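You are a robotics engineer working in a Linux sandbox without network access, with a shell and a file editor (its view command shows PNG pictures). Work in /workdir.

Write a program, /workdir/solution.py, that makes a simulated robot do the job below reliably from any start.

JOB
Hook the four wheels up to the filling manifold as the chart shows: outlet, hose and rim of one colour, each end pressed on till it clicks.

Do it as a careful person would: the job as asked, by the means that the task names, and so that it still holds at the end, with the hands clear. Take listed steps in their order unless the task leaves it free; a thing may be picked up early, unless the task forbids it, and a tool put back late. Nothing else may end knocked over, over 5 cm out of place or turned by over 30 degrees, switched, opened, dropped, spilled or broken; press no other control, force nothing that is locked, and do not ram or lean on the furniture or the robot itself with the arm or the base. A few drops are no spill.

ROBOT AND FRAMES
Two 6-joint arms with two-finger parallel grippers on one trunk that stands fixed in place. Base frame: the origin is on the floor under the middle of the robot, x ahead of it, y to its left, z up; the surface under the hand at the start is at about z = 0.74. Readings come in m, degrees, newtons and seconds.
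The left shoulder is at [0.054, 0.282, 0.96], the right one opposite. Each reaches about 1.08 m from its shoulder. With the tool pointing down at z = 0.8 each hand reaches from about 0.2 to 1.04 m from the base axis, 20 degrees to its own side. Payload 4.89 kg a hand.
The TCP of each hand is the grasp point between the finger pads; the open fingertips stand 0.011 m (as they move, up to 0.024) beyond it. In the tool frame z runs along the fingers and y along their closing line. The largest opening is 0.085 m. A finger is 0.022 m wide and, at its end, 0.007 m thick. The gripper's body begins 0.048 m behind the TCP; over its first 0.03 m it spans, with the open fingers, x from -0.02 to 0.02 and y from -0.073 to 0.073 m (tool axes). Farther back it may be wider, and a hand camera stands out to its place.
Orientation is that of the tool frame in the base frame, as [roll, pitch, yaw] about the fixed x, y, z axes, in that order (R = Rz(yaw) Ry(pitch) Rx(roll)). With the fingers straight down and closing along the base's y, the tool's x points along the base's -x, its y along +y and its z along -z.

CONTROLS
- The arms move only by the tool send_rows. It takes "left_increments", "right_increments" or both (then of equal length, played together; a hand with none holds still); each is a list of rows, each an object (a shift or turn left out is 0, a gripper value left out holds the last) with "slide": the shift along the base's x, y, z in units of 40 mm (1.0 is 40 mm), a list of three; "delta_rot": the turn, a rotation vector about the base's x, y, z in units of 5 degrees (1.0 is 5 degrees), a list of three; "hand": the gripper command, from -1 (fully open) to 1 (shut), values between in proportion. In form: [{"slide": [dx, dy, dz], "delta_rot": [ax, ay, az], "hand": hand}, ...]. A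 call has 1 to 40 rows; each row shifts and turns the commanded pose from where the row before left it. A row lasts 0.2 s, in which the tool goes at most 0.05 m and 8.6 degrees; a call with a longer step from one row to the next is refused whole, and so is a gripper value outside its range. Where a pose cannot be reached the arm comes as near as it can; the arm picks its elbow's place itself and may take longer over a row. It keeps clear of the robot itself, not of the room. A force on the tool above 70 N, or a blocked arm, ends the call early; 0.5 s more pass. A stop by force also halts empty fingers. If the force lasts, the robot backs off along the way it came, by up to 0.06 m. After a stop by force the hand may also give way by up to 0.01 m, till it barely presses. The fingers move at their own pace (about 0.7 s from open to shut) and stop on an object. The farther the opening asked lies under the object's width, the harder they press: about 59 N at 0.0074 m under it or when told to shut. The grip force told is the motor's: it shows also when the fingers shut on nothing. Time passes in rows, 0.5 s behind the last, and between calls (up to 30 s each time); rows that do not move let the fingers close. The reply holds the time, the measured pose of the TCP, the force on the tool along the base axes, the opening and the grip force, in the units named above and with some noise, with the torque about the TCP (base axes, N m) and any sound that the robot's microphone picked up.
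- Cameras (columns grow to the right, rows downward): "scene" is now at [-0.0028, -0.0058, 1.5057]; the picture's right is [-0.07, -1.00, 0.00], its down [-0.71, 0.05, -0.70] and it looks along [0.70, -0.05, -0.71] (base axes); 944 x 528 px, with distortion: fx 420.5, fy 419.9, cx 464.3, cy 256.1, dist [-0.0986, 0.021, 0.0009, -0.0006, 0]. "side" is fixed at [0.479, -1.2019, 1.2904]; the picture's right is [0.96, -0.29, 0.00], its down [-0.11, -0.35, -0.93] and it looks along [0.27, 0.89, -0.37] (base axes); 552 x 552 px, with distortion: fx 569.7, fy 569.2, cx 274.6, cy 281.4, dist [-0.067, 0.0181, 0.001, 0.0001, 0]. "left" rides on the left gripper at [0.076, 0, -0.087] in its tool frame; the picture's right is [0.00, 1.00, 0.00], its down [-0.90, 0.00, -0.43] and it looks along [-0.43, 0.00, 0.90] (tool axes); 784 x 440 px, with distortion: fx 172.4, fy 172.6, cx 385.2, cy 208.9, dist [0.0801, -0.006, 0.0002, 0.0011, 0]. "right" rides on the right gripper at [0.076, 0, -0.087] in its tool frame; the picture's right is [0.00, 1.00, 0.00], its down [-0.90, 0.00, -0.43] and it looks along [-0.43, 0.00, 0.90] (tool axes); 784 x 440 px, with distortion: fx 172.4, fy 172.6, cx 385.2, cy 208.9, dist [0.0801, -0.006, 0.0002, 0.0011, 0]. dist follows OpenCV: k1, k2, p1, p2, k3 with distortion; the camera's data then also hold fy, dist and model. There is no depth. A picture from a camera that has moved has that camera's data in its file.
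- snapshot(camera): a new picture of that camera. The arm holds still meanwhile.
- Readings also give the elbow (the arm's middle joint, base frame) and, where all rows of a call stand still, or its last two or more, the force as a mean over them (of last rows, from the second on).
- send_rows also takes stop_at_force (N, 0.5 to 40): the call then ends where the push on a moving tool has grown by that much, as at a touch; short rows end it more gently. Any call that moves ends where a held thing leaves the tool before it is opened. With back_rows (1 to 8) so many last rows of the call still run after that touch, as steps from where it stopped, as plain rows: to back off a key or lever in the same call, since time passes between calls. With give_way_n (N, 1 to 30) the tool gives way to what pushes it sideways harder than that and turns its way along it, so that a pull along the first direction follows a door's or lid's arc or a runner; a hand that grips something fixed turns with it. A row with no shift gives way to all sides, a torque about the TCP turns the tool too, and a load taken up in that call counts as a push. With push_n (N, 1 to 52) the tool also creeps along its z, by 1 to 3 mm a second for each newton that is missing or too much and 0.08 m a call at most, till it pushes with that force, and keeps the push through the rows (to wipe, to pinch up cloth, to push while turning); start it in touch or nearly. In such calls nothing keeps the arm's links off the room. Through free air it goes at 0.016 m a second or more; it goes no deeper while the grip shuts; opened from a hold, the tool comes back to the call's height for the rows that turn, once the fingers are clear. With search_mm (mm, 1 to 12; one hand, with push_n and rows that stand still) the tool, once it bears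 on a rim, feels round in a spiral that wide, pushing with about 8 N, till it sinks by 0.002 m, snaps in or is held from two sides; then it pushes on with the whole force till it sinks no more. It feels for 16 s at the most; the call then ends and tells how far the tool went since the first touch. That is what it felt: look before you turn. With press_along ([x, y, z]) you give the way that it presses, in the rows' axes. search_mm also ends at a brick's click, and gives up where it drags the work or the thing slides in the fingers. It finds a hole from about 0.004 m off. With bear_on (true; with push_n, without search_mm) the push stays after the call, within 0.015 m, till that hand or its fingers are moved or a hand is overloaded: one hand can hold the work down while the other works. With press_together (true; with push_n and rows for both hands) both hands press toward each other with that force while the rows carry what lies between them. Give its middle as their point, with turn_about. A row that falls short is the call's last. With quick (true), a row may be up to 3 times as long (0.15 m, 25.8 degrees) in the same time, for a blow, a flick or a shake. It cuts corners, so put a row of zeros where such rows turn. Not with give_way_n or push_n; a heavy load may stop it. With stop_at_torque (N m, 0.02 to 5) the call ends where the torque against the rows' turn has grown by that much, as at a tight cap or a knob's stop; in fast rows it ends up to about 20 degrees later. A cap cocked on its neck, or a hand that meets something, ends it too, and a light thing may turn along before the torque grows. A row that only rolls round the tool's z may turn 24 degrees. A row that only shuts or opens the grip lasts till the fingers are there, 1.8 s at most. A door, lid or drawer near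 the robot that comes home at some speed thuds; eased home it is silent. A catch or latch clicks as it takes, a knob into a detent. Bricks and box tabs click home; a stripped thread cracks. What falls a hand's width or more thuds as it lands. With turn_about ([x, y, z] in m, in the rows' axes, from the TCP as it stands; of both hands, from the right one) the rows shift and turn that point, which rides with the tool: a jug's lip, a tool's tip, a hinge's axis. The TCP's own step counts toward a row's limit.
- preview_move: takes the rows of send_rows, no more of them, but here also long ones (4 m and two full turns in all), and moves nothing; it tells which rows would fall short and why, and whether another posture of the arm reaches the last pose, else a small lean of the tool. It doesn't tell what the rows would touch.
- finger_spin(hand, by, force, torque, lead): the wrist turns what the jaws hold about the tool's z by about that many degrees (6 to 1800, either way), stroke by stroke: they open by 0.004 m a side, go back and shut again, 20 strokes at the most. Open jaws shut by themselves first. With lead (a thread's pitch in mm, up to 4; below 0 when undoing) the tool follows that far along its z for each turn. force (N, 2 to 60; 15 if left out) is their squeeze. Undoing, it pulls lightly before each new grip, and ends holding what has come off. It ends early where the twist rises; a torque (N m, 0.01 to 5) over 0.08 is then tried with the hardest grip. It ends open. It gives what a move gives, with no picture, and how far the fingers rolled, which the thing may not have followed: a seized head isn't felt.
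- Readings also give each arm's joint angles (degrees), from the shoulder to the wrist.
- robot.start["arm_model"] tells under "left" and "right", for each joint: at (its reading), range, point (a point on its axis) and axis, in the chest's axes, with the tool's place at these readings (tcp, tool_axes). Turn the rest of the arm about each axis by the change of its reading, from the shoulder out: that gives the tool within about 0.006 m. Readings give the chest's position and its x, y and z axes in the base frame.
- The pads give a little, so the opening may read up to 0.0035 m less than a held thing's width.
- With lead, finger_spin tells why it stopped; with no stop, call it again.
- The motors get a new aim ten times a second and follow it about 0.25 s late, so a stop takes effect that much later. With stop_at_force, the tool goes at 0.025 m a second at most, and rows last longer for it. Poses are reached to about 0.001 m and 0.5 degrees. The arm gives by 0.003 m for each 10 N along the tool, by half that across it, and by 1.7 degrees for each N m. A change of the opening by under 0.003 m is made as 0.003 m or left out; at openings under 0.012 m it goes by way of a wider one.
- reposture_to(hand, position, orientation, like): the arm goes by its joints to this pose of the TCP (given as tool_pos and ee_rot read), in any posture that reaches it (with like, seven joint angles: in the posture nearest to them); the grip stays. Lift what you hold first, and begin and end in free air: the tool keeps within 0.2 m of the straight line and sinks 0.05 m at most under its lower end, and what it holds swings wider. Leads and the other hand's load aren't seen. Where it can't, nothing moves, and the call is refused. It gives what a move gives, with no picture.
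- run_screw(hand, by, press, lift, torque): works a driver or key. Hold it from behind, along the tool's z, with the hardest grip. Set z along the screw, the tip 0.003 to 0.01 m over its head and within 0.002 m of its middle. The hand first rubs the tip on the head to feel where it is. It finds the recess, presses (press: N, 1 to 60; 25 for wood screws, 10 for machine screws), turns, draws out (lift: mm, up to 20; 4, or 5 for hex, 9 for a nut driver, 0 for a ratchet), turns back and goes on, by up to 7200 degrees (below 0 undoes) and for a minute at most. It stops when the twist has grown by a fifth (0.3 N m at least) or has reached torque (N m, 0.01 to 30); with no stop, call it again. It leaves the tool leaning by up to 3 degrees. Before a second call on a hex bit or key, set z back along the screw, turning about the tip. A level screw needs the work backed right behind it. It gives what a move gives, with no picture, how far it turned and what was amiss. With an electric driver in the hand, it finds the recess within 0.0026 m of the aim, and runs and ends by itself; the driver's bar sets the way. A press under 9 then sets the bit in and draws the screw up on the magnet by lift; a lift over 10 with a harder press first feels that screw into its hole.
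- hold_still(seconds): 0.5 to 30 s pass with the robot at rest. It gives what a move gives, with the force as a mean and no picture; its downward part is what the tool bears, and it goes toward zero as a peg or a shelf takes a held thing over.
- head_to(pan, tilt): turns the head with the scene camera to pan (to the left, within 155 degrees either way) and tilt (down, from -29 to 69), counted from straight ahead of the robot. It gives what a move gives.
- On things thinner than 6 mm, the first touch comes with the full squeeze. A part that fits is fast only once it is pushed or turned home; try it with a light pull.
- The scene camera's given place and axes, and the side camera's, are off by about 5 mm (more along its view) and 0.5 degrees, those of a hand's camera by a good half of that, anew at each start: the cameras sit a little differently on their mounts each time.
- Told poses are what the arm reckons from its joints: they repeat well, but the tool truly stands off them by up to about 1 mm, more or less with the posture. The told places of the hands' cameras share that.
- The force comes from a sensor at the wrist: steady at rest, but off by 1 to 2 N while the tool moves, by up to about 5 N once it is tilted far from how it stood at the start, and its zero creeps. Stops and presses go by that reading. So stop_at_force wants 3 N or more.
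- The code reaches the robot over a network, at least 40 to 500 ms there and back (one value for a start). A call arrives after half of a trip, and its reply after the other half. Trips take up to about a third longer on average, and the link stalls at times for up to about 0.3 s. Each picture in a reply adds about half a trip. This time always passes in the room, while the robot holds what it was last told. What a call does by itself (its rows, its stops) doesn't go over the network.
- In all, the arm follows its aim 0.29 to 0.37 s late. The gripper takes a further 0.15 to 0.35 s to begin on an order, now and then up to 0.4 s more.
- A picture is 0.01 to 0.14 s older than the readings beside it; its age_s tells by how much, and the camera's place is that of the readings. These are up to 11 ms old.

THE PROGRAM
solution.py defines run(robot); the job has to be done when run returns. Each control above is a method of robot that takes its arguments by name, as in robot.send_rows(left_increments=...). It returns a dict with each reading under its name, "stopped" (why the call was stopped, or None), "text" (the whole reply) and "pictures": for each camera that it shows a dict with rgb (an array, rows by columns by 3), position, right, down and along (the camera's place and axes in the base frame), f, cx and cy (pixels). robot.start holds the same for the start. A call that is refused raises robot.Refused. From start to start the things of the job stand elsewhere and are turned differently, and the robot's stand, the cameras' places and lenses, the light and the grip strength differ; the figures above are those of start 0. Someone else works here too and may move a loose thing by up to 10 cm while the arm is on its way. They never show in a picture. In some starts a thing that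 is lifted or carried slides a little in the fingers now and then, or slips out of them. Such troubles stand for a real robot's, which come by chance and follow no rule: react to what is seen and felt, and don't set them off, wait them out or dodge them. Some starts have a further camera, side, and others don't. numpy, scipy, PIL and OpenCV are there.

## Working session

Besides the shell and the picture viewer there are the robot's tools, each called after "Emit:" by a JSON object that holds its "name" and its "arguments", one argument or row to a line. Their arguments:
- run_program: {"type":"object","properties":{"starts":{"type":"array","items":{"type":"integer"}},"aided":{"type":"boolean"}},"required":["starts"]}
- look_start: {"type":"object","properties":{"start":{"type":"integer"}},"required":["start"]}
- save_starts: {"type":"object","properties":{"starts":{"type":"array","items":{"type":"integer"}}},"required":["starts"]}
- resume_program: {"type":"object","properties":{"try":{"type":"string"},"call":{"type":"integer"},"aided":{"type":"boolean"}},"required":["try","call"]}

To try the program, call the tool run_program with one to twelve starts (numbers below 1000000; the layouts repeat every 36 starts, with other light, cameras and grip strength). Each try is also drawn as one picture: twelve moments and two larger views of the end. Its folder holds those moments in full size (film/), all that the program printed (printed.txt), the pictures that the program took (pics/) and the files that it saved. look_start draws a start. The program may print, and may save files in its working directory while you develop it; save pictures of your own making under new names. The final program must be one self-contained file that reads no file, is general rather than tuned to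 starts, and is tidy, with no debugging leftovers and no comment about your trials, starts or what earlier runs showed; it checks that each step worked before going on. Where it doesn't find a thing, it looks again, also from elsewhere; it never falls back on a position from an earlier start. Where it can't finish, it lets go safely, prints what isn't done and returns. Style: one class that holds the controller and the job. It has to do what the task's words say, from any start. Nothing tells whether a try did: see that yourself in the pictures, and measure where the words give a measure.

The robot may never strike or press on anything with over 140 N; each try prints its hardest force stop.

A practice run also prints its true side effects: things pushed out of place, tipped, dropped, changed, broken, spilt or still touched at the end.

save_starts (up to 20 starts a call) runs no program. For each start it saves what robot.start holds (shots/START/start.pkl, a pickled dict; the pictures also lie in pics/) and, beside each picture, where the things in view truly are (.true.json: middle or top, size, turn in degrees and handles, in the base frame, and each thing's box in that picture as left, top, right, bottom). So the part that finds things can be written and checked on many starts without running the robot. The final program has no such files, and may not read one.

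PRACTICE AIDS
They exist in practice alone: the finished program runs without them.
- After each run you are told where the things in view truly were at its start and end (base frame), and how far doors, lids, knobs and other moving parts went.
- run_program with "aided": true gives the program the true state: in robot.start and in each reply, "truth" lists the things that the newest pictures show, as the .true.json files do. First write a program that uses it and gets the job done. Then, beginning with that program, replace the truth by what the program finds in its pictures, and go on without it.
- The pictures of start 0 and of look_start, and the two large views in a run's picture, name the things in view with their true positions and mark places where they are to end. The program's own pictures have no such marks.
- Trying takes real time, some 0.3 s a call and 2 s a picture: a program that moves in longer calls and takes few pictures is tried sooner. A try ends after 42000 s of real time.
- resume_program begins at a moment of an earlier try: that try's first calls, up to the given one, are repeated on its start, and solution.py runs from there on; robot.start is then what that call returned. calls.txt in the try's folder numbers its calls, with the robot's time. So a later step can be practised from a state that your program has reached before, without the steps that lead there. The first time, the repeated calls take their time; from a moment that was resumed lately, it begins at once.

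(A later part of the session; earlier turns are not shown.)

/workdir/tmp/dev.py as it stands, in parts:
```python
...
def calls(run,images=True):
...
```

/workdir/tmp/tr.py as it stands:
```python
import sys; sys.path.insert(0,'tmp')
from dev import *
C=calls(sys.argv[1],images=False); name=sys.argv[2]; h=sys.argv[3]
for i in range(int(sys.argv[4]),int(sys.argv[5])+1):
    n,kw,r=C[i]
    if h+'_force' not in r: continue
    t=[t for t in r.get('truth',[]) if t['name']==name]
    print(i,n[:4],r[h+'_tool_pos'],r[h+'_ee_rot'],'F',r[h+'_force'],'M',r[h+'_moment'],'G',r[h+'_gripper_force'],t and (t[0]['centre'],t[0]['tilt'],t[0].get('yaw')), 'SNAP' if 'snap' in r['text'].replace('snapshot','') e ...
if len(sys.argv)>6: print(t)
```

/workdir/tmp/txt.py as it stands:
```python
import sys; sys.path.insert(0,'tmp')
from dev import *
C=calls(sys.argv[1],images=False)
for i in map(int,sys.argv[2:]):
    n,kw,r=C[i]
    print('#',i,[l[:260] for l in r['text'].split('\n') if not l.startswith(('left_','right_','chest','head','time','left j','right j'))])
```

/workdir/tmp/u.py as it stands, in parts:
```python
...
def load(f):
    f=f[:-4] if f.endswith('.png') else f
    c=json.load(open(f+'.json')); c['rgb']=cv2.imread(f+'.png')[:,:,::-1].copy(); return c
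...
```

```bash
cd /workdir; cat tmp/t5.py; for r in 0 17 31 5 3 6 12 15; do echo == $r; python tmp/t5.py runs/018_start$r; done
```

```text
import sys; sys.path.insert(0,'tmp')
from dev import *
for run in sys.argv[1:]:
    C=calls(run,images=False); last={}
    for i,(n,kw,r) in enumerate(C):
        for t in r.get('truth',[]):
            if 'wheel' in t['name'] or 'valve' in t['name'] and t['centre'][2]<0.835 and t['centre'][2]>0.82:
                k=(tuple(t['centre']),t.get('tilt'))
                if last.get(t['name'])!=k: print(i,t['name'],k,t.get('yaw',''))
                last[t['name']]=k
    print({t['name'] for n,kw,r in C for t in r.get('truth',[])})
== 0
0 green-rimmed wheel ((0.867, -0.271, 0.779), 0) -93.0
0 red-rimmed wheel ((0.855, 0.265, 0.779), 0) -90.0
1 blue-rimmed wheel ((0.95, -0.098, 0.779), 0) -90.0
1 yellow-rimmed wheel ((0.955, 0.08, 0.779), 0) -91.0
80 blue-rimmed wheel ((0.941, -0.1, 0.779), 0) -89.0
81 blue-rimmed wheel ((0.94, -0.1, 0.779), 0) -89.0
85 blue valve chuck ((0.906, -0.099, 0.834), 5) -90.0
87 blue valve chuck ((0.906, -0.099, 0.834), 4) -90.0
88 blue valve chuck ((0.906, -0.099, 0.83), 4) -90.0
89 blue valve chuck ((0.906, -0.099, 0.83), 5) -90.0
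89 blue-rimmed wheel ((0.939, -0.101, 0.779), 0) -89.0
90 blue valve chuck ((0.906, -0.099, 0.83), 6) -90.0
118 blue valve chuck ((0.906, -0.1, 0.83), 5) -90.0
122 blue valve chuck ((0.906, -0.1, 0.831), 5) -90.0
216 yellow-rimmed wheel ((0.95, 0.08, 0.779), 0) -97.0
217 yellow-rimmed wheel ((0.951, 0.08, 0.779), 0) -97.0
221 yellow valve chuck ((0.917, 0.085, 0.834), 2) 113.0
223 yellow valve chuck ((0.917, 0.085, 0.83), 2) 113.0
224 yellow valve chuck ((0.917, 0.085, 0.83), 1) 113.0
262 green-rimmed wheel ((0.859, -0.271, 0.779), 0) -96.0
266 green valve chuck ((0.824, -0.266, 0.834), 5) -71.0
268 green valve chuck ((0.824, -0.266, 0.83), 5) -71.0
269 green valve chuck ((0.823, -0.266, 0.83), 5) -70.0
269 green-rimmed wheel ((0.857, -0.272, 0.779), 0) -96.0
290 green valve chuck ((0.823, -0.267, 0.83), 5) -70.0
292 green valve chuck ((0.823, -0.267, 0.83), 4) -70.0
327 blue valve chuck ((0.906, -0.1, 0.831), 4) -90.0
354 green valve chuck ((0.823, -0.267, 0.831), 4) -70.0
369 green valve chuck ((0.823, -0.267, 0.831), 3) -70.0
407 red-rimmed wheel ((0.848, 0.275, 0.779), 0) -83.0
412 red valve chuck ((0.815, 0.271, 0.834), 0) 80.0
413 red valve chuck ((0.815, 0.271, 0.834), 1) 80.0
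414 red valve chuck ((0.815, 0.271, 0.83), 0) 80.0
415 red valve chuck ((0.813, 0.271, 0.83), 1) 80.0
415 red-rimmed wheel ((0.847, 0.275, 0.779), 0) -83.0
492 blue-rimmed wheel ((0.936, -0.086, 0.786), 6) -103.0
493 blue-rimmed wheel ((0.937, -0.084, 0.787), 7) -105.0
494 blue valve chuck ((0.9, -0.069, 0.831), 4) -107.0
494 blue-rimmed wheel ((0.933, -0.08, 0.779), 0) -107.0
{'green-rimmed wheel', 'blue filling hose', 'blue-rimmed wheel', 'yellow filling hose', 'red valve chuck', 'green filling hose', 'yellow valve chuck', 'blue hose plug', 'red filling hose', 'yellow-rimmed wheel', 'red hose plug', 'green hose plug', 'blue valve chuck', 'yellow hose plug', 'red-rimmed wheel', 'green valve chuck'}
== 17
0 green-rimmed wheel ((0.855, -0.215, 0.779), 0) -90.0
0 blue-rimmed wheel ((0.931, -0.034, 0.779), 0) -90.0
1 red-rimmed wheel ((0.862, 0.318, 0.779), 0) -88.0
1 yellow-rimmed wheel ((0.95, 0.148, 0.779), 0) -90.0
246 yellow-rimmed wheel ((0.946, 0.15, 0.779), 0) -92.0
253 yellow valve chuck ((0.912, 0.15, 0.83), 4) 78.0
254 yellow valve chuck ((0.911, 0.15, 0.83), 5) 78.0
254 yellow-rimmed wheel ((0.945, 0.151, 0.779), 0) -92.0
305 yellow valve chuck ((0.911, 0.151, 0.83), 5) 77.0
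315 blue valve chuck ((0.897, -0.034, 0.834), 1) -89.0
316 blue valve chuck ((0.897, -0.034, 0.83), 0) -90.0
336 yellow valve chuck ((0.911, 0.15, 0.83), 5) 77.0
338 yellow valve chuck ((0.904, 0.143, 0.83), 6) 85.0
338 yellow-rimmed wheel ((0.938, 0.148, 0.779), 0) -84.0
339 yellow valve chuck ((0.904, 0.143, 0.831), 6) 85.0
351 yellow valve chuck ((0.882, 0.119, 0.831), 7) 121.0
351 yellow-rimmed wheel ((0.907, 0.144, 0.779), 0) -47.0
{'green-rimmed wheel', 'yellow-rimmed wheel', 'green filling hose', 'yellow filling hose', 'blue-rimmed wheel', 'blue valve chuck', 'green hose plug', 'green valve chuck', 'red valve chuck', 'yellow hose plug', 'red hose plug', 'red filling hose', 'red-rimmed wheel', 'blue filling hose', 'blue hose plug', 'yellow valve chuck'}
== 31
0 green-rimmed wheel ((0.862, -0.323, 0.779), 0) -88.0
0 red-rimmed wheel ((0.855, 0.215, 0.779), 0) -90.0
0 blue-rimmed wheel ((0.945, -0.139, 0.779), 0) -90.0
1 yellow-rimmed wheel ((0.95, 0.048, 0.779), 0) -90.0
80 yellow-rimmed wheel ((0.945, 0.046, 0.779), 0) -97.0
87 yellow valve chuck ((0.91, 0.05, 0.83), 1) 136.0
88 yellow-rimmed wheel ((0.944, 0.047, 0.779), 0) -97.0
130 blue valve chuck ((0.911, -0.138, 0.833), 1) -140.0
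131 blue valve chuck ((0.911, -0.138, 0.83), 1) -140.0
132 blue valve chuck ((0.911, -0.138, 0.83), 0) -140.0
236 green-rimmed wheel ((0.858, -0.321, 0.779), 0) -83.0
241 green valve chuck ((0.824, -0.325, 0.831), 0) -69.0
242 green valve chuck ((0.823, -0.325, 0.831), 1) -69.0
242 green-rimmed wheel ((0.856, -0.321, 0.779), 0) -83.0
273 green valve chuck ((0.823, -0.325, 0.831), 0) -69.0
364 yellow valve chuck ((0.91, 0.051, 0.83), 1) 136.0
395 green valve chuck ((0.791, -0.319, 0.831), 9) -88.0
395 green-rimmed wheel ((0.827, -0.328, 0.781), 1) -102.0
397 green valve chuck ((0.704, -0.286, 0.831), 7) -92.0
397 green-rimmed wheel ((0.739, -0.297, 0.779), 0) -106.0
398 green valve chuck ((0.708, -0.288, 0.831), 6) -93.0
399 green valve chuck ((0.708, -0.288, 0.831), 7) -93.0
399 green-rimmed wheel ((0.739, -0.296, 0.779), 0) -106.0
401 green valve chuck ((0.726, -0.229, 0.831), 7) -131.0
401 green-rimmed wheel ((0.744, -0.255, 0.779), 0) -144.0
402 green valve chuck ((0.726, -0.229, 0.831), 6) -131.0
403 green valve chuck ((0.711, -0.222, 0.831), 7) -122.0
403 green-rimmed wheel ((0.737, -0.247, 0.779), 0) -135.0
407 green valve chuck ((0.709, -0.222, 0.831), 7) -121.0
407 green-rimmed wheel ((0.735, -0.246, 0.779), 0) -134.0
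422 green valve chuck ((0.709, -0.222, 0.831), 6) -121.0
424 green valve chuck ((0.709, -0.221, 0.831), 7) -121.0
466 red valve chuck ((0.821, 0.215, 0.832), 1) 35.0
467 red valve chuck ((0.821, 0.215, 0.83), 1) 35.0
468 red valve chuck ((0.82, 0.215, 0.83), 1) 35.0
469 red valve chuck ((0.82, 0.215, 0.83), 0) 35.0
{'green-rimmed wheel', 'blue-rimmed wheel', 'yellow-rimmed wheel', 'green hose plug', 'red hose plug', 'yellow hose plug', 'blue valve chuck', 'green filling hose', 'red filling hose', 'blue hose plug', 'leak finder can', 'yellow filling hose', 'red-rimmed wheel', 'red valve chuck', 'green valve chuck', 'yellow valve chuck', 'blue filling hose'}
== 5
0 red-rimmed wheel ((0.903, 0.371, 0.779), 0) -93.0
1 green-rimmed wheel ((0.906, -0.164, 0.779), 0) -91.0
1 yellow-rimmed wheel ((1.0, 0.198, 0.779), 0) -90.0
1 blue-rimmed wheel ((1.011, 0.01, 0.779), 0) -91.0
83 yellow-rimmed wheel ((0.992, 0.194, 0.779), 0) -95.0
91 yellow valve chuck ((0.957, 0.198, 0.83), 1) 120.0
92 yellow valve chuck ((0.958, 0.197, 0.83), 0) 120.0
94 yellow valve chuck ((0.958, 0.197, 0.83), 1) 120.0
167 yellow valve chuck ((0.958, 0.197, 0.83), 0) 120.0
178 blue-rimmed wheel ((1.01, 0.01, 0.779), 0) -91.0
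185 blue valve chuck ((0.977, 0.011, 0.834), 3) 177.0
187 blue valve chuck ((0.977, 0.012, 0.834), 3) 177.0
188 blue valve chuck ((0.977, 0.012, 0.831), 5) 163.0
189 blue valve chuck ((0.977, 0.012, 0.83), 6) 163.0
230 green valve chuck ((0.872, -0.163, 0.833), 0) -80.0
231 green valve chuck ((0.872, -0.164, 0.832), 0) -80.0
232 green valve chuck ((0.872, -0.164, 0.83), 0) -80.0
233 green valve chuck ((0.871, -0.164, 0.83), 1) -80.0
233 green-rimmed wheel ((0.905, -0.164, 0.779), 0) -91.0
234 green valve chuck ((0.871, -0.163, 0.83), 1) -80.0
235 green valve chuck ((0.871, -0.164, 0.83), 1) -80.0
275 green valve chuck ((0.871, -0.164, 0.83), 0) -80.0
317 blue valve chuck ((0.977, 0.012, 0.83), 5) 163.0
383 red valve chuck ((0.869, 0.373, 0.83), 1) 125.0
386 red valve chuck ((0.869, 0.372, 0.83), 1) 125.0
{'green valve chuck', 'yellow filling hose', 'yellow hose plug', 'blue hose plug', 'blue valve chuck', 'red-rimmed wheel', 'green-rimmed wheel', 'green filling hose', 'red filling hose', 'yellow valve chuck', 'red hose plug', 'blue filling hose', 'yellow-rimmed wheel', 'red valve chuck', 'green hose plug', 'blue-rimmed wheel'}
== 3
1 green-rimmed wheel ((0.902, -0.176, 0.779), 0) -88.0
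1 yellow-rimmed wheel ((0.986, 0.184, 0.779), 0) -93.0
1 red-rimmed wheel ((0.904, 0.375, 0.779), 0) -91.0
1 blue-rimmed wheel ((1.0, 0.002, 0.779), 0) -90.0
17 red-rimmed wheel ((0.904, 0.376, 0.779), 0) -92.0
159 blue valve chuck ((0.966, 0.002, 0.834), 1) -124.0
160 blue valve chuck ((0.966, 0.002, 0.831), 1) -124.0
161 blue valve chuck ((0.966, 0.002, 0.83), 1) -124.0
242 yellow valve chuck ((0.951, 0.186, 0.834), 1) 111.0
243 yellow valve chuck ((0.951, 0.186, 0.83), 1) 111.0
244 yellow valve chuck ((0.952, 0.186, 0.83), 1) 111.0
284 green valve chuck ((0.868, -0.178, 0.834), 1) -125.0
285 green valve chuck ((0.868, -0.178, 0.83), 1) -125.0
286 green valve chuck ((0.867, -0.178, 0.83), 1) -125.0
286 green-rimmed wheel ((0.902, -0.177, 0.779), 0) -88.0
287 green valve chuck ((0.868, -0.178, 0.83), 0) -125.0
312 green valve chuck ((0.868, -0.178, 0.83), 1) -125.0
313 green valve chuck ((0.868, -0.178, 0.83), 0) -125.0
372 red-rimmed wheel ((0.903, 0.377, 0.779), 0) -91.0
377 red valve chuck ((0.869, 0.376, 0.834), 4) 81.0
380 red valve chuck ((0.869, 0.376, 0.83), 4) 81.0
381 red valve chuck ((0.867, 0.376, 0.83), 5) 81.0
381 red-rimmed wheel ((0.902, 0.378, 0.779), 0) -90.0
383 red valve chuck ((0.868, 0.376, 0.83), 5) 81.0
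409 red valve chuck ((0.868, 0.376, 0.83), 4) 81.0
410 red valve chuck ((0.868, 0.377, 0.83), 4) 81.0
417 red valve chuck ((0.868, 0.377, 0.83), 3) 81.0
{'yellow-rimmed wheel', 'red filling hose', 'blue hose plug', 'red-rimmed wheel', 'yellow valve chuck', 'blue-rimmed wheel', 'yellow hose plug', 'blue valve chuck', 'green filling hose', 'yellow filling hose', 'blue filling hose', 'red valve chuck', 'green-rimmed wheel', 'green hose plug', 'green valve chuck', 'red hose plug'}
== 6
0 green-rimmed wheel ((0.835, -0.325, 0.779), 0) -89.0
0 blue-rimmed wheel ((0.95, -0.148, 0.779), 0) -90.0
0 red-rimmed wheel ((0.846, 0.227, 0.779), 0) -90.0
1 yellow-rimmed wheel ((0.937, 0.042, 0.779), 0) -91.0
87 blue-rimmed wheel ((0.938, -0.143, 0.779), 0) -85.0
88 blue-rimmed wheel ((0.937, -0.142, 0.779), 0) -86.0
93 blue valve chuck ((0.903, -0.144, 0.831), 3) -90.0
94 blue valve chuck ((0.902, -0.144, 0.83), 4) -91.0
94 blue-rimmed wheel ((0.936, -0.143, 0.779), 0) -86.0
95 blue valve chuck ((0.901, -0.144, 0.83), 4) -91.0
95 blue-rimmed wheel ((0.935, -0.143, 0.779), 0) -86.0
127 blue valve chuck ((0.901, -0.145, 0.83), 4) -91.0
131 blue valve chuck ((0.901, -0.145, 0.83), 3) -90.0
249 yellow valve chuck ((0.903, 0.042, 0.832), 1) -179.0
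250 yellow valve chuck ((0.903, 0.042, 0.83), 1) -179.0
328 red-rimmed wheel ((0.844, 0.23, 0.779), 0) -88.0
334 red valve chuck ((0.81, 0.229, 0.834), 1) -43.0
336 red valve chuck ((0.81, 0.229, 0.83), 1) -43.0
337 red valve chuck ((0.807, 0.229, 0.83), 1) -43.0
337 red-rimmed wheel ((0.841, 0.23, 0.779), 0) -88.0
374 green-rimmed wheel ((0.825, -0.322, 0.779), 0) -88.0
378 green valve chuck ((0.79, -0.322, 0.834), 2) -70.0
380 green valve chuck ((0.79, -0.322, 0.83), 2) -70.0
381 green valve chuck ((0.788, -0.322, 0.831), 3) -70.0
381 green-rimmed wheel ((0.821, -0.322, 0.78), 1) -89.0
382 green valve chuck ((0.787, -0.322, 0.83), 3) -70.0
382 green-rimmed wheel ((0.821, -0.322, 0.779), 0) -89.0
410 green valve chuck ((0.787, -0.322, 0.83), 2) -70.0
{'green hose plug', 'red filling hose', 'red hose plug', 'yellow valve chuck', 'yellow filling hose', 'blue hose plug', 'blue-rimmed wheel', 'red-rimmed wheel', 'green-rimmed wheel', 'red valve chuck', 'yellow hose plug', 'blue valve chuck', 'leak finder can', 'blue filling hose', 'green filling hose', 'yellow-rimmed wheel', 'green valve chuck'}
== 12
0 green-rimmed wheel ((0.837, -0.268, 0.779), 0) -90.0
1 red-rimmed wheel ((0.845, 0.272, 0.779), 0) -90.0
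1 blue-rimmed wheel ((0.95, -0.098, 0.779), 0) -90.0
1 yellow-rimmed wheel ((0.965, 0.09, 0.779), 0) -94.0
99 yellow valve chuck ((0.93, 0.09, 0.833), 4) -180.0
100 yellow valve chuck ((0.93, 0.091, 0.832), 4) -180.0
101 yellow valve chuck ((0.93, 0.091, 0.83), 4) -180.0
102 yellow valve chuck ((0.93, 0.091, 0.83), 5) -179.0
103 yellow valve chuck ((0.93, 0.09, 0.83), 5) -180.0
104 yellow valve chuck ((0.931, 0.09, 0.83), 5) -179.0
215 blue valve chuck ((0.916, -0.101, 0.834), 10) 134.0
217 blue valve chuck ((0.916, -0.101, 0.833), 10) 134.0
218 blue valve chuck ((0.916, -0.101, 0.832), 10) 134.0
220 blue valve chuck ((0.916, -0.101, 0.831), 9) 135.0
221 blue valve chuck ((0.916, -0.1, 0.831), 7) 135.0
263 green valve chuck ((0.803, -0.268, 0.834), 1) -70.0
264 green valve chuck ((0.803, -0.268, 0.83), 1) -70.0
265 green valve chuck ((0.801, -0.268, 0.831), 0) -70.0
265 green-rimmed wheel ((0.835, -0.268, 0.779), 0) -90.0
266 green valve chuck ((0.801, -0.268, 0.83), 0) -70.0
367 green valve chuck ((0.752, -0.246, 0.831), 8) -124.0
367 green-rimmed wheel ((0.772, -0.276, 0.779), 0) -144.0
368 green valve chuck ((0.744, -0.232, 0.834), 19) -126.0
368 green-rimmed wheel ((0.768, -0.269, 0.79), 10) -145.0
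369 green valve chuck ((0.752, -0.247, 0.831), 9) -124.0
369 green-rimmed wheel ((0.772, -0.278, 0.779), 0) -145.0
371 green valve chuck ((0.752, -0.247, 0.831), 8) -124.0
395 blue valve chuck ((0.895, -0.096, 0.831), 2) 158.0
395 blue-rimmed wheel ((0.926, -0.082, 0.779), 0) -67.0
420 yellow valve chuck ((0.93, 0.09, 0.83), 5) -180.0
420 blue valve chuck ((0.885, -0.094, 0.831), 10) 168.0
420 blue-rimmed wheel ((0.917, -0.074, 0.78), 1) -57.0
421 blue valve chuck ((0.887, -0.093, 0.831), 9) 168.0
421 blue-rimmed wheel ((0.917, -0.074, 0.779), 0) -57.0
422 blue valve chuck ((0.883, -0.095, 0.832), 11) 168.0
422 blue-rimmed wheel ((0.916, -0.074, 0.781), 2) -57.0
423 blue valve chuck ((0.884, -0.098, 0.831), 10) 161.0
423 blue-rimmed wheel ((0.918, -0.082, 0.78), 1) -64.0
424 green valve chuck ((0.752, -0.248, 0.831), 8) -124.0
424 blue valve chuck ((0.886, -0.098, 0.831), 9) 161.0
424 blue-rimmed wheel ((0.919, -0.081, 0.779), 0) -64.0
425 blue valve chuck ((0.877, -0.099, 0.831), 9) 153.0
425 blue-rimmed wheel ((0.912, -0.087, 0.779), 0) -71.0
426 blue valve chuck ((0.877, -0.099, 0.831), 8) 153.0
427 blue valve chuck ((0.89, -0.094, 0.83), 5) 165.0
428 blue-rimmed wheel ((0.92, -0.076, 0.779), 0) -61.0
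452 green valve chuck ((0.751, -0.248, 0.831), 8) -124.0
476 yellow valve chuck ((0.93, 0.091, 0.83), 5) -180.0
478 blue valve chuck ((0.869, -0.103, 0.832), 10) 166.0
478 blue-rimmed wheel ((0.902, -0.083, 0.782), 2) -59.0
479 blue valve chuck ((0.871, -0.101, 0.831), 9) 166.0
479 blue-rimmed wheel ((0.903, -0.082, 0.78), 1) -59.0
480 blue valve chuck ((0.868, -0.102, 0.832), 12) 166.0
480 blue-rimmed wheel ((0.902, -0.083, 0.782), 3) -60.0
481 green valve chuck ((0.751, -0.248, 0.831), 7) -124.0
481 blue valve chuck ((0.868, -0.102, 0.832), 11) 166.0
482 blue valve chuck ((0.872, -0.102, 0.831), 9) 164.0
482 blue-rimmed wheel ((0.904, -0.085, 0.779), 0) -62.0
483 blue valve chuck ((0.87, -0.102, 0.831), 9) 162.0
483 blue-rimmed wheel ((0.902, -0.086, 0.779), 0) -63.0
484 blue valve chuck ((0.87, -0.102, 0.831), 8) 162.0
485 blue-rimmed wheel ((0.888, -0.06, 0.815), 42) -63.0
486 blue-rimmed wheel ((0.908, -0.102, 0.8), 21) -52.0
487 blue valve chuck ((0.898, -0.115, 0.831), 5) 175.0
487 blue-rimmed wheel ((0.923, -0.094, 0.78), 1) -51.0
488 blue valve chuck ((0.899, -0.114, 0.831), 6) 175.0
488 blue-rimmed wheel ((0.924, -0.093, 0.779), 0) -51.0
{'yellow filling hose', 'blue-rimmed wheel', 'blue hose plug', 'yellow-rimmed wheel', 'red valve chuck', 'red hose plug', 'green valve chuck', 'yellow valve chuck', 'red filling hose', 'leak finder can', 'green hose plug', 'green filling hose', 'red-rimmed wheel', 'blue filling hose', 'green-rimmed wheel', 'yellow hose plug', 'blue valve chuck'}
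== 15
0 red-rimmed wheel ((0.856, 0.273, 0.779), 0) -94.0
0 green-rimmed wheel ((0.855, -0.265, 0.779), 0) -90.0
1 blue-rimmed wheel ((0.95, -0.098, 0.779), 0) -90.0
1 yellow-rimmed wheel ((0.962, 0.088, 0.779), 0) -95.0
78 blue valve chuck ((0.916, -0.098, 0.832), 2) -14.0
79 blue valve chuck ((0.916, -0.098, 0.832), 1) -14.0
112 blue valve chuck ((0.916, -0.098, 0.832), 0) -14.0
118 blue valve chuck ((0.916, -0.098, 0.832), 1) -14.0
153 yellow-rimmed wheel ((0.959, 0.089, 0.779), 0) -94.0
160 yellow valve chuck ((0.925, 0.091, 0.834), 1) 178.0
161 yellow valve chuck ((0.925, 0.091, 0.83), 1) 178.0
162 yellow valve chuck ((0.924, 0.091, 0.83), 2) 178.0
162 yellow-rimmed wheel ((0.958, 0.09, 0.779), 0) -94.0
202 green valve chuck ((0.821, -0.265, 0.834), 1) -70.0
204 green valve chuck ((0.821, -0.265, 0.83), 1) -70.0
205 green valve chuck ((0.819, -0.264, 0.831), 0) -70.0
205 green-rimmed wheel ((0.853, -0.265, 0.78), 0) -90.0
206 green valve chuck ((0.819, -0.265, 0.83), 0) -70.0
206 green-rimmed wheel ((0.853, -0.265, 0.779), 0) -90.0
290 red valve chuck ((0.822, 0.276, 0.834), 0) 80.0
291 red valve chuck ((0.822, 0.276, 0.834), 1) 80.0
292 red valve chuck ((0.822, 0.276, 0.83), 0) 80.0
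293 red valve chuck ((0.821, 0.276, 0.83), 1) 80.0
293 red-rimmed wheel ((0.855, 0.274, 0.779), 0) -94.0
294 red valve chuck ((0.82, 0.276, 0.83), 1) 81.0
294 red-rimmed wheel ((0.854, 0.274, 0.779), 0) -94.0
319 red valve chuck ((0.821, 0.276, 0.83), 1) 81.0
323 red valve chuck ((0.821, 0.276, 0.83), 0) 81.0
{'red filling hose', 'yellow-rimmed wheel', 'yellow valve chuck', 'green-rimmed wheel', 'red-rimmed wheel', 'green filling hose', 'red hose plug', 'blue valve chuck', 'green valve chuck', 'blue filling hose', 'blue-rimmed wheel', 'tyre dressing can', 'yellow hose plug', 'red valve chuck', 'yellow filling hose', 'leak finder can', 'blue hose plug', 'green hose plug'}
```

```bash
cd /workdir; python tmp/tr.py runs/018_start15 'blue valve chuck' right 66 84 | cut -c1-200; python - <<'EOF'
import sys; sys.path.insert(0,'tmp')
from dev import *
import glob, json
seen={}
for f in sorted(glob.glob('shots/*/pics/*.true.json')):
    s=f.split('/')[1]
    d=json.load(open(f))
    L=d if isinstance(d,list) else d.get('things',d)
    for t in L:
        if not any(k in t['name'] for k in ('hose','chuck','wheel')):
            seen.setdefault(t['name'],{})[int(s)]=(t.get('centre') or t.get('top'),t.get('size'))
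for n,v in seen.items():
    print(n,len(v)); 
    for s in sorted(v)[:40]: print('   ',s,v[s])
EOF
```

```text
66 send [0.8899, -0.112, 0.9052] [179.9, 45.7, -90.1] F [1.8, -1.0, -1.2] M [0.16, 0.13, 0.22] G 52.0 ([0.89, -0.098, 0.895], 1, -14.0) 
68 send [0.9405, -0.1121, 0.9046] [-179.5, 45.5, -89.6] F [1.3, -0.9, -1.5] M [0.15, 0.07, 0.15] G 51.2 ([0.941, -0.098, 0.894], 1, -14.0) 
70 send [0.915, -0.1116, 0.8802] [179.8, 45.1, -90.1] F [1.8, -0.6, -1.3] M [0.13, 0.13, 0.2] G 51.6 ([0.915, -0.098, 0.87], 0, -14.0) 
71 send [0.9162, -0.1122, 0.8542] [179.8, 45.1, -90.1] F [1.2, -0.7, -1.0] M [0.1, 0.08, 0.16] G 51.4 ([0.916, -0.099, 0.844], 0, -14.0) 
72 send [0.9162, -0.1122, 0.8543] [179.8, 45.1, -90.1] F [1.4, -0.6, -1.0] M [0.09, 0.1, 0.17] G 51.8 ([0.916, -0.099, 0.844], 0, -14.0) 
73 send [0.916, -0.1122, 0.8476] [-180.0, 45.9, -89.9] F [1.1, -0.5, -0.4] M [0.21, 0.07, 0.16] G 52.1 ([0.916, -0.099, 0.837], 1, -14.0) 
74 send [0.916, -0.1122, 0.8472] [-179.9, 46.1, -89.7] F [0.1, -0.4, 4.2] M [0.22, 0.1, 0.17] G 51.7 ([0.916, -0.099, 0.837], 1, -14.0) 
75 send [0.9162, -0.1122, 0.8465] [-179.8, 46.3, -89.6] F [-1.0, -0.2, 8.9] M [0.31, 0.12, 0.17] G 52.0 ([0.916, -0.098, 0.836], 1, -14.0) 
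76 send [0.9157, -0.1123, 0.8455] [-179.5, 46.4, -89.5] F [0.1, 0.6, 12.5] M [0.28, 0.09, 0.15] G 51.8 ([0.916, -0.098, 0.835], 1, -14.0) 
77 send [0.9158, -0.1122, 0.8448] [-179.6, 46.6, -89.5] F [-2.4, -0.1, 15.9] M [0.35, 0.18, 0.21] G 51.7 ([0.916, -0.098, 0.835], 2, -14.0) 
78 send [0.9156, -0.1123, 0.8414] [-179.3, 46.6, -89.3] F [1.8, 0.7, 16.0] M [0.35, 0.06, 0.14] G 51.8 ([0.916, -0.098, 0.832], 2, -14.0) SNAP
79 send [0.9156, -0.112, 0.8416] [-179.6, 46.0, -89.7] F [5.6, 0.8, 0.0] M [0.1, -0.06, 0.11] G 51.4 ([0.916, -0.098, 0.832], 1, -14.0) 
80 send [0.9156, -0.1119, 0.8416] [-179.7, 45.8, -89.8] F [4.8, -1.7, -0.1] M [0.04, -0.04, 0.11] G 51.8 ([0.916, -0.098, 0.832], 1, -14.0) 
81 send [0.9158, -0.1119, 0.8416] [180.0, 45.8, -89.9] F [1.7, -1.1, -3.8] M [0.01, 0.09, 0.16] G 51.7 ([0.916, -0.098, 0.832], 1, -14.0) 
82 send [0.9159, -0.1119, 0.8424] [180.0, 45.8, -89.9] F [1.4, -0.1, -1.0] M [0.1, 0.1, 0.16] G 0.1 ([0.916, -0.098, 0.832], 1, -14.0) 
83 send [0.9151, -0.1816, 0.9225] [180.0, 45.8, -89.9] F [1.2, -0.4, -1.7] M [0.19, 0.06, 0.11] G 0.1 ([0.916, -0.098, 0.832], 1, -14.0) 
84 send [0.9159, -0.1818, 1.0195] [180.0, 45.8, -89.9] F [1.0, -1.1, -1.6] M [0.25, 0.04, 0.1] G 0.1 ([0.916, -0.098, 0.832], 1, -14.0) 
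```

```bash
cd /workdir; ls shots | head -50 | tr '\n' ' '; ls shots/0 shots/0/* | head; cat tmp/dev.py; python - <<'EOF'
import sys; sys.path.insert(0,'tmp')
from dev import *
for s in (31,6,12,15):
    C=calls('runs/018_start%d'%s,images=False); last={}
    for i,(n,kw,r) in enumerate(C):
        for t in r.get('truth',[]):
            if ' can' in t['name'] and last.get(t['name'])!=t['centre']: print(s,i,t['name'],t['centre'],t['size']); last[t['name']]=t['centre']
EOF
```

```text
0 1 10 11 12 13 14 15 16 17 18 19 2 20 21 22 23 24 25 26 27 28 29 3 30 31 32 33 34 35 4 5 6 7 8 9 shots/0/start.pkl

shots/0:
pics
start.pkl

shots/0/pics:
000_left.json
000_left.png
000_left.true.json
import pickle,glob,cv2,os,sys,time,numpy as np
np.set_printoptions(precision=4,suppress=True,linewidth=200)
def calls(run,images=True):
    out=[]; f=open(f'{run}/calls.pkl','rb')
    while True:
        try: out.append(pickle.load(f))
        except EOFError: break
    files=sorted(x for x in glob.glob(f'{run}/pics/*.png') if not os.path.basename(x).startswith('000'))
    k=0
    for name,kw,r in out:
        for cam,p in (r.get('pictures') or {}).items():
            if name=='start': fn=f'{run}/pics/000_{cam}.png'
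            else: fn=files[k]; k+=1; assert cam in fn
            p['file']=fn
            if images and os.path.exists(fn): p['rgb']=cv2.imread(fn)[:,:,::-1].copy()
    return out
def shots(run):
    """list of (camera, picture, last readings, truth)"""
    res=[]; last=None
    for i,(name,kw,r) in enumerate(calls(run)):
        if name!='snapshot' and 'refused' not in r: last=r
        for cam,p in (r.get('pictures') or {}).items():
            p['call']=i; res.append((cam,p,last,{t['name']:t for t in r.get('truth',[])}))
    return res
def source(*parts):
    return ''.join(open(f).read() for f in sorted(glob.glob('/workdir/src/*.py')) if not parts or os.path.basename(f)[0] in parts)
def views_of(run,G):
    """all hand views of a run with truth"""
    S=shots(run); H=[s for s in S if s[0] in ('left','right')]; C={}
    for h in ('left','right'):
        own=[s for s in H if s[0]==h]; p,r=own[0][1],own[0][2]
        C[h]=(G['camera_mount']([s[1] for s in own[:4] if s[2][h+'_gripper_width']>0.084]),G['tool_rotation'](p).T@(p['position']-r[h+'_tool_pos']))
    V=[]
    for h,p,r,T in H:
        v=G['make_view'](p,*C[h],r[h+'_gripper_width']); v.truth=T; v.hand=h; v.rgb=p['rgb']; v.call=p['call']; v.opening=r[h+'_gripper_width']; V.append(v)
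    return V
def scene_of(V,G):
    R=G['Record']; W={c:G['find_wheel'](V,c) for c in G['PAINT']}; m=G['find_manifold'](V,W)
    s=R(wheels=W,manifold=m,on=set(),sockets={},ends={},hoses={})
    for c in W: s.sockets[c,'plug']=m.outlets[c]; s.sockets[c,'chuck']=G['find_valve'](V,c,W[c])
    return s
BGR={'red':(0,0,255),'yellow':(0,200,230),'green':(0,170,0),'blue':(255,100,0)}
def plan_picture(scene,clouds,fits,sc=600):
    im=np.full((int(0.95*sc),int(1.4*sc),3),255,np.uint8)
    top=lambda p:(int((0.7-p[1])*sc),int((1.2-p[0])*sc)); side=lambda p:(int((0.7-p[1])*sc),int((0.93-(p[2]-0.74))*sc))
    for c,w in scene.wheels.items(): cv2.circle(im,top(w),int(0.081*sc),(160,160,160),1)
    for (c,k),p in scene.sockets.items(): cv2.circle(im,top(p),4,BGR[c],1)
    for c,P in clouds.items():
        for p in P:
            for f in (top,side): cv2.circle(im,f(p),1,BGR[c],-1)
    for f in fits:
        for g in (top,side): cv2.arrowedLine(im,g(f.middle-0.02*f.axis),g(f.middle+0.035*f.axis),(0,0,0) if f.kind=='plug' else (255,0,255),1,tipLength=0.3)
    return im
def fit_picture(G,views,fits,size=170,half=0.05):
    rows=[]
    for f in fits:
        row=[]
        for v in views:
            uv=G['project'](v,f.middle)[0]; r=max(8,half*172/max((f.middle-v.place)@v.axes[2],0.03)*1.2); k=size/2/r
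            A=np.array([[k,0,size/2-k*uv[0]],[0,k,size/2-k*uv[1]]]); im=cv2.warpAffine(v.rgb[:,:,::-1].copy(),A,(size,size),flags=cv2.INTER_CUBIC)
            for pts,_ in G['fitting_solids'](f.colour,f.kind,f.middle,f.axis):
                q=G['project'](v,pts)@A[:,:2].T+A[:,2]
                cv2.polylines(im,[cv2.convexHull(np.clip(q,-2000,2000).round().astype(np.int32))],True,(255,0,255),1)
            cv2.putText(im,'%s %.2f'%(f.kind,f.misfit),(2,12),0,0.4,(0,0,0),1); row.append(im)
        rows.append(np.hstack(row))
    return np.vstack(rows)
31 105 leak finder can [1.245, -0.61, 0.845] [0.065, 0.065, 0.21]
6 67 leak finder can [1.245, -0.61, 0.845] [0.065, 0.065, 0.21]
12 291 leak finder can [1.245, -0.56, 0.845] [0.065, 0.065, 0.21]
15 11 leak finder can [1.245, -0.56, 0.845] [0.065, 0.065, 0.21]
15 11 tyre dressing can [1.245, -0.74, 0.845] [0.065, 0.065, 0.21]
```

```bash
cd /workdir; for r in 17 31 12; do echo == $r; grep -B3 -A2 "passed" runs/018_start$r/log.txt | cut -c1-220 | sed "s/\['stops so far: //; s/, the hardest at//" ; done
```

```text
== 17
   #11 l t24 22  [0.7839, -0.0095, 1.0195] F [0.1, 1.6, -0.4] w 0.0851  
   #12 l t27 12  [0.7853, -0.0093, 0.8053] F [-0.5, 0.6, 0.5] w 0.0851  
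   #13 snap left
   #14 l t29 8  [0.7694, -0.0099, 0.804] F [6.0, -0.3, -2.5] w 0.0851 stopped in row 4 (left hand): the force on the tool passed i 1 83 N']
CLOSE None None ([0.719, 0.068, 0.749], 90)
FAILED
--
   #341 r t964 4 {'stop_at_force': 5} [0.7882, 0.049, 0.8895] F [1.2, 5.1, -0.6] w 0.0847 stopped in row 1 (right hand): the force on the tool changed 1 83 N']
   #342 r t965 5 {'stop_at_force': 5} [0.7878, 0.0506, 0.8995] F [1.0, 5.0, -1.3] w 0.0847 stopped in row 1 (right hand): the force on the tool changed 1 83 N']
   #343 r t969 4 {'stop_at_force': 5} [0.7884, 0.1185, 0.8699] F [-0.2, 1.4, 0.2] w 0.0851  1 83 N']
   #344 r t971 13  [0.7852, 0.1045, 0.8768] F [9.7, 15.2, -4.2] w 0.0764 stopped in row 4 (right hand): the force on the tool passed  2 85 N']
 > survey
   #345 l t974 18  [0.5275, 0.6356, 1.0205] F [0.3, 1.2, 0.3] w 0.0851 stopped in row 3 (right hand): the force on the tool passed  3 86 N']
   #345 r t974 18  [0.7834, 0.1043, 0.8796] F [12.6, 14.0, -6.0] w 0.0756 stopped in row 3 (right hand): the force on the tool passed  3 86 N']
   #346 snap left
   #347 snap right
   #348 l t975 14  [0.5492, 0.6028, 1.0202] F [0.7, -1.1, -0.3] w 0.0851 stopped in row 3 (right hand): the force on the tool passed  4 86 N']
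   #348 r t975 14  [0.7837, 0.0854, 0.8848] F [1.2, -1.1, 1.5] w 0.0756 stopped in row 3 (right hand): the force on the tool passed  4 86 N']
   #349 snap left
   #350 snap right
== 31
CLOSE [ 0.7382 -0.1956  0.7533] [-0.94 -0.27 -0.22] m0.21 [ 0.7373 -0.1959  0.7531] ([0.738, -0.197, 0.752], 79)
    plan 0.4s red chuck right red chuck cost 4.6 | grasp c3.3 slant 55 open 0.036 az 19 at [ 0.74 -0.2   0.75] | seat az -10 c0.0 | hang False land [0.8  0.03]
 > take
   #397 r t1029 27  [0.6098, -0.2358, 0.991] F [7.4, 3.5, -6.2] w 0.0489 stopped in row 4 (right hand): the force on the tool passed  1 105 N']
   #398 r t1034 22  [0.7315, -0.2134, 0.825] F [-3.0, 0.0, 1.7] w 0.0552  1 105 N']
   #399 r t1036 3 {'stop_at_force': 6} [0.7343, -0.2115, 0.8153] F [-1.6, -1.4, 1.8] w 0.0552 stopped in row 2 (right hand): the force on the tool changed 1 105 N']
== 12
   #392 l t1071 23  [0.8218, -0.0387, 1.1005] F [-1.4, -0.6, 1.2] w 0.0852  
   #393 l t1074 10  [0.8222, -0.0385, 0.9346] F [-1.2, -0.9, 1.2] w 0.0852  
   #394 snap left
   #395 l t1078 15  [0.7305, -0.2011, 0.9197] F [-1.2, -0.5, 1.4] w 0.0852 stopped in row 12 (left hand): the force on the tool passed  1 85 N']
CLOSE None None ([0.712, -0.141, 0.749], 90)
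FAILED
--
   #417 l t1125 23  [0.8216, -0.039, 1.1006] F [-1.4, -0.9, 1.0] w 0.0852  1 85 N']
   #418 l t1128 10  [0.8217, -0.0391, 0.9351] F [-1.4, 0.0, 1.4] w 0.0852  1 85 N']
   #419 snap left
   #420 l t1132 15  [0.7423, -0.1826, 0.908] F [9.2, 16.6, -7.3] w 0.0856 stopped in row 13 (left hand): the force on the tool passed  2 92 N']
CLOSE None None ([0.712, -0.141, 0.749], 90)
FAILED
--
   #475 l t1257 23  [0.822, -0.0393, 1.0996] F [-1.7, -0.4, 0.7] w 0.0852  2 92 N']
   #476 l t1260 10  [0.8217, -0.039, 0.9354] F [-1.2, -0.4, 1.5] w 0.0852  2 92 N']
   #477 snap left
   #478 l t1265 15  [0.7376, -0.1912, 0.9061] F [10.6, 20.1, -8.9] w 0.0856 stopped in row 13 (left hand): the force on the tool passed  3 92 N']
CLOSE None None ([0.712, -0.141, 0.749], 90)
FAILED
--
   #482 l t1273 4 {'stop_at_force': 5} [0.7292, -0.1098, 0.8832] F [-2.2, -1.4, 1.5] w 0.0852  3 92 N']
   #483 l t1276 8 {'stop_at_force': 5} [0.7307, -0.1104, 0.9326] F [1.6, -1.2, -1.0] w 0.0852 stopped in row 2 (left hand): the force on the tool changed  3 92 N']
   #484 l t1280 4 {'stop_at_force': 5} [0.7313, -0.1757, 0.9026] F [0.2, 2.2, -0.3] w 0.0852 stopped in row 4 (left hand): the force on the tool changed  3 92 N']
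   #485 l t1284 14  [0.7173, -0.0064, 0.9634] F [6.2, -6.4, -6.8] w 0.0792 stopped in row 8 (left hand): the force on the tool passed i 4 92 N']
 > survey
   #486 l t1285 17  [0.7099, 0.0215, 0.9756] F [-1.3, 0.0, 0.5] w 0.0852 stopped in row 3 (left hand): the force on the tool passed i 5 108 N']
   #486 r t1285 17  [0.531, -0.6199, 1.1001] F [-0.5, 0.6, 0.8] w 0.0852 stopped in row 3 (left hand): the force on the tool passed i 5 108 N']
   #487 snap left
   #488 snap right
```

```bash
cd /workdir; sed -n '28,45p' runs/018_start17/log.txt | cut -c1-200; python tmp/tr.py runs/018_start17 'blue hose plug' left 11 16 | cut -c1-200; python tmp/txt.py runs/018_start17 14; cat tmp/pp.py; echo; sed -n '/^STEP 13/,/^SURVEY/p' runs/018_start17/log.txt | cut -c1-180
```

```text
    plan 0.7s yellow plug left yellow plug cost 4.5 | grasp c0.1 slant 45 open 0.036 az -95 at [0.76 0.48 0.75] | seat az -120 c0.0 | hang True land [ 0.69 -0.12]
STEP 1 left blue plug cost 1.6 | grasp c1.1 slant 45 open 0.036 az -89 at [0.72 0.06 0.75] | seat az -110 c0.0 | hang False land [ 0.72 -0.19]
 > put_on
 > look_closely
   #11 l t24 22  [0.7839, -0.0095, 1.0195] F [0.1, 1.6, -0.4] w 0.0851  
   #12 l t27 12  [0.7853, -0.0093, 0.8053] F [-0.5, 0.6, 0.5] w 0.0851  
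   #13 snap left
   #14 l t29 8  [0.7694, -0.0099, 0.804] F [6.0, -0.3, -2.5] w 0.0851 stopped in row 4 (left hand): the force on the tool passed i ['stops so far: 1, the hardest at 83 N']
CLOSE None None ([0.719, 0.068, 0.749], 90)
FAILED
 > withdraw
   #15 l t39 8 {'stop_at_force': 5} [0.7703, -0.01, 1.0203] F [-0.5, 0.9, -0.4] w 0.0851  ['stops so far: 1, the hardest at 83 N']
   #16 l t43 16  [0.6807, 0.2193, 1.0209] F [0.1, -0.5, -0.3] w 0.0851  ['stops so far: 1, the hardest at 83 N']
 > survey
   #17 l t47 17  [0.6385, 0.1922, 1.0194] F [0.1, 0.5, -0.9] w 0.0851  ['stops so far: 1, the hardest at 83 N']
   #17 r t47 17  [0.6387, -0.1919, 1.0207] F [0.4, 0.8, 0.0] w 0.0851  ['stops so far: 1, the hardest at 83 N']
   #18 snap left
   #19 snap right
11 send [0.7839, -0.0095, 1.0195] [179.7, 14.7, 90.2] F [0.1, 1.6, -0.4] M [-0.23, 0.0, -0.01] G 0.0 ([0.719, 0.068, 0.749], 90, -169.0) 
12 send [0.7853, -0.0093, 0.8053] [-179.7, 15.3, 89.8] F [-0.5, 0.6, 0.5] M [-0.07, -0.09, 0.02] G 0.1 ([0.719, 0.068, 0.749], 90, -169.0) 
14 send [0.7694, -0.0099, 0.804] [179.1, 15.1, 90.0] F [6.0, -0.3, -2.5] M [-0.03, 0.19, 0.0] G 0.3 ([0.719, 0.068, 0.749], 90, -169.0) 
15 send [0.7703, -0.01, 1.0203] [178.8, 15.2, 89.9] F [-0.5, 0.9, -0.4] M [-0.14, -0.1, 0.02] G 0.1 ([0.719, 0.068, 0.749], 90, -169.0) 
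16 send [0.6807, 0.2193, 1.0209] [-179.9, 15.2, -179.9] F [0.1, -0.5, -0.3] M [0.07, -0.01, 0.03] G 0.1 ([0.719, 0.068, 0.749], 90, -169.0) 
# 14 ['stops so far: 1, the hardest at 83 N', 'stopped in row 4 (left hand): the force on the tool passed its limit at 83 N (the readings are from after the stop); the commanded pose is now the measured one']
import sys; sys.path.insert(0,'tmp')
from dev import *
exec(source())
ims=[]
for f in sorted(glob.glob(sys.argv[1]+'/scene*.pkl')):
    n=int(f[-6:-4])
    if len(sys.argv)>2 and str(n) not in sys.argv[2:]: continue
    s=pickle.load(open(f,'rb')); im=plan_picture(s,s.hoses,s.ends.values(),480)[60:,60:-60].copy(); cv2.putText(im,str(n),(5,20),0,0.7,(0,0,0),2); ims.append(im)
while len(ims)%3: ims.append(0*ims[0]+255)
cv2.imwrite('tmp/o.png',np.vstack([np.hstack(ims[i:i+3]) for i in range(0,len(ims),3)]))

STEP 13 right blue plug cost 1.5 | grasp c1.2 slant 45 open 0.036 az -25 at [0.76 0.12 0.77] | seat az 0 c0.0 | hang False land [ 0.9  -0.03]
 > put_on
 > look_closely
   #333 r t948 27  [0.7289, 0.2087, 1.0192] F [-0.1, 0.8, 0.2] w 0.0851  ['stops so far: 1, the hardest at 83 N']
   #334 r t950 8  [0.757, 0.2361, 0.8963] F [0.1, 0.9, 0.2] w 0.0851  ['stops so far: 1, the hardest at 83 N']
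   #335 snap right
   #336 r t954 12  [0.8598, 0.057, 0.8927] F [-4.1, 8.1, -2.9] w 0.084  ['stops so far: 1, the hardest at 83 N']
   #337 snap right
CLOSE None None ([0.745, 0.105, 0.751], 75)
FAILED
 > withdraw
   #338 r t956 5 {'stop_at_force': 5} [0.8573, 0.0584, 0.9063] F [-1.5, 4.0, -0.8] w 0.0847 stopped in row 1 (right hand): the force on the tool changed ['stops so far: 1, the hard
   #339 r t960 4 {'stop_at_force': 5} [0.788, 0.057, 0.8776] F [0.7, 1.1, 0.8] w 0.0851  ['stops so far: 1, the hardest at 83 N']
   #340 r t962 6 {'stop_at_force': 5} [0.7879, 0.0582, 0.8947] F [0.2, 2.7, 0.0] w 0.0851 stopped in row 1 (right hand): the force on the tool changed ['stops so far: 1, the hardes
   #341 r t964 4 {'stop_at_force': 5} [0.7882, 0.049, 0.8895] F [1.2, 5.1, -0.6] w 0.0847 stopped in row 1 (right hand): the force on the tool changed ['stops so far: 1, the hardes
   #342 r t965 5 {'stop_at_force': 5} [0.7878, 0.0506, 0.8995] F [1.0, 5.0, -1.3] w 0.0847 stopped in row 1 (right hand): the force on the tool changed ['stops so far: 1, the harde
   #343 r t969 4 {'stop_at_force': 5} [0.7884, 0.1185, 0.8699] F [-0.2, 1.4, 0.2] w 0.0851  ['stops so far: 1, the hardest at 83 N']
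   #344 r t971 13  [0.7852, 0.1045, 0.8768] F [9.7, 15.2, -4.2] w 0.0764 stopped in row 4 (right hand): the force on the tool passed  ['stops so far: 2, the hardest at 85 N']
 > survey
   #345 l t974 18  [0.5275, 0.6356, 1.0205] F [0.3, 1.2, 0.3] w 0.0851 stopped in row 3 (right hand): the force on the tool passed  ['stops so far: 3, the hardest at 86 N']
   #345 r t974 18  [0.7834, 0.1043, 0.8796] F [12.6, 14.0, -6.0] w 0.0756 stopped in row 3 (right hand): the force on the tool passed  ['stops so far: 3, the hardest at 86 N']
   #346 snap left
   #347 snap right
   #348 l t975 14  [0.5492, 0.6028, 1.0202] F [0.7, -1.1, -0.3] w 0.0851 stopped in row 3 (right hand): the force on the tool passed  ['stops so far: 4, the hardest at 86 N']
   #348 r t975 14  [0.7837, 0.0854, 0.8848] F [1.2, -1.1, 1.5] w 0.0756 stopped in row 3 (right hand): the force on the tool passed  ['stops so far: 4, the hardest at 86 N']
   #349 snap left
   #350 snap right
   #351 l t980 17  [0.7014, 0.4506, 1.0202] F [0.1, 0.7, 0.2] w 0.0851  ['stops so far: 4, the hardest at 86 N']
   #351 r t980 17  [0.7013, -0.4445, 1.0186] F [-0.4, 0.7, 0.7] w 0.0851  ['stops so far: 4, the hardest at 86 N']
   #352 snap left
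   #353 snap right
INCOMPLETE 6 ['red chuck', 'yellow plug', 'yellow chuck', 'green chuck']
   #354 l t987 5  [0.7921, 0.3989, 1.019] F [0.2, 0.7, 0.1] w 0.0851  ['stops so far: 4, the hardest at 86 N']
   #354 r t987 5  [0.792, -0.399, 1.0194] F [-0.3, -0.7, -0.1] w 0.0851  ['stops so far: 4, the hardest at 86 N']
   #355 snap left
   #356 snap right
   #357 l t990 9  [0.7397, 0.1295, 1.0214] F [0.2, 1.1, 0.4] w 0.0851  ['stops so far: 4, the hardest at 86 N']
   #357 r t990 9  [0.7391, -0.129, 1.021] F [-0.4, 0.4, 0.7] w 0.0851  ['stops so far: 4, the hardest at 86 N']
   #358 snap left
   #359 snap right
   #360 l t993 10  [0.5761, 0.3392, 1.0191] F [0.0, 0.9, -0.6] w 0.0851  ['stops so far: 4, the hardest at 86 N']
   #360 r t993 10  [0.5774, -0.3387, 1.0198] F [0.4, 1.4, 0.0] w 0.0851  ['stops so far: 4, the hardest at 86 N']
   #361 snap left
   #362 snap right
   #363 l t998 14  [0.5201, 0.6603, 1.0201] F [-0.3, 0.7, -0.1] w 0.0851  ['stops so far: 4, the hardest at 86 N']
   #363 r t998 14  [0.5204, -0.6599, 1.0198] F [-0.4, 0.6, 0.4] w 0.0851  ['stops so far: 4, the hardest at 86 N']
SURVEY False on bc {('blue', 'plug'): 2, ('yellow', 'plug'): 0, ('yellow', 'hose'): 4, ('yellow', 'chuck'): 3, ('blue', 'hose'): 1, ('blue', 'chuck'): 0}
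```

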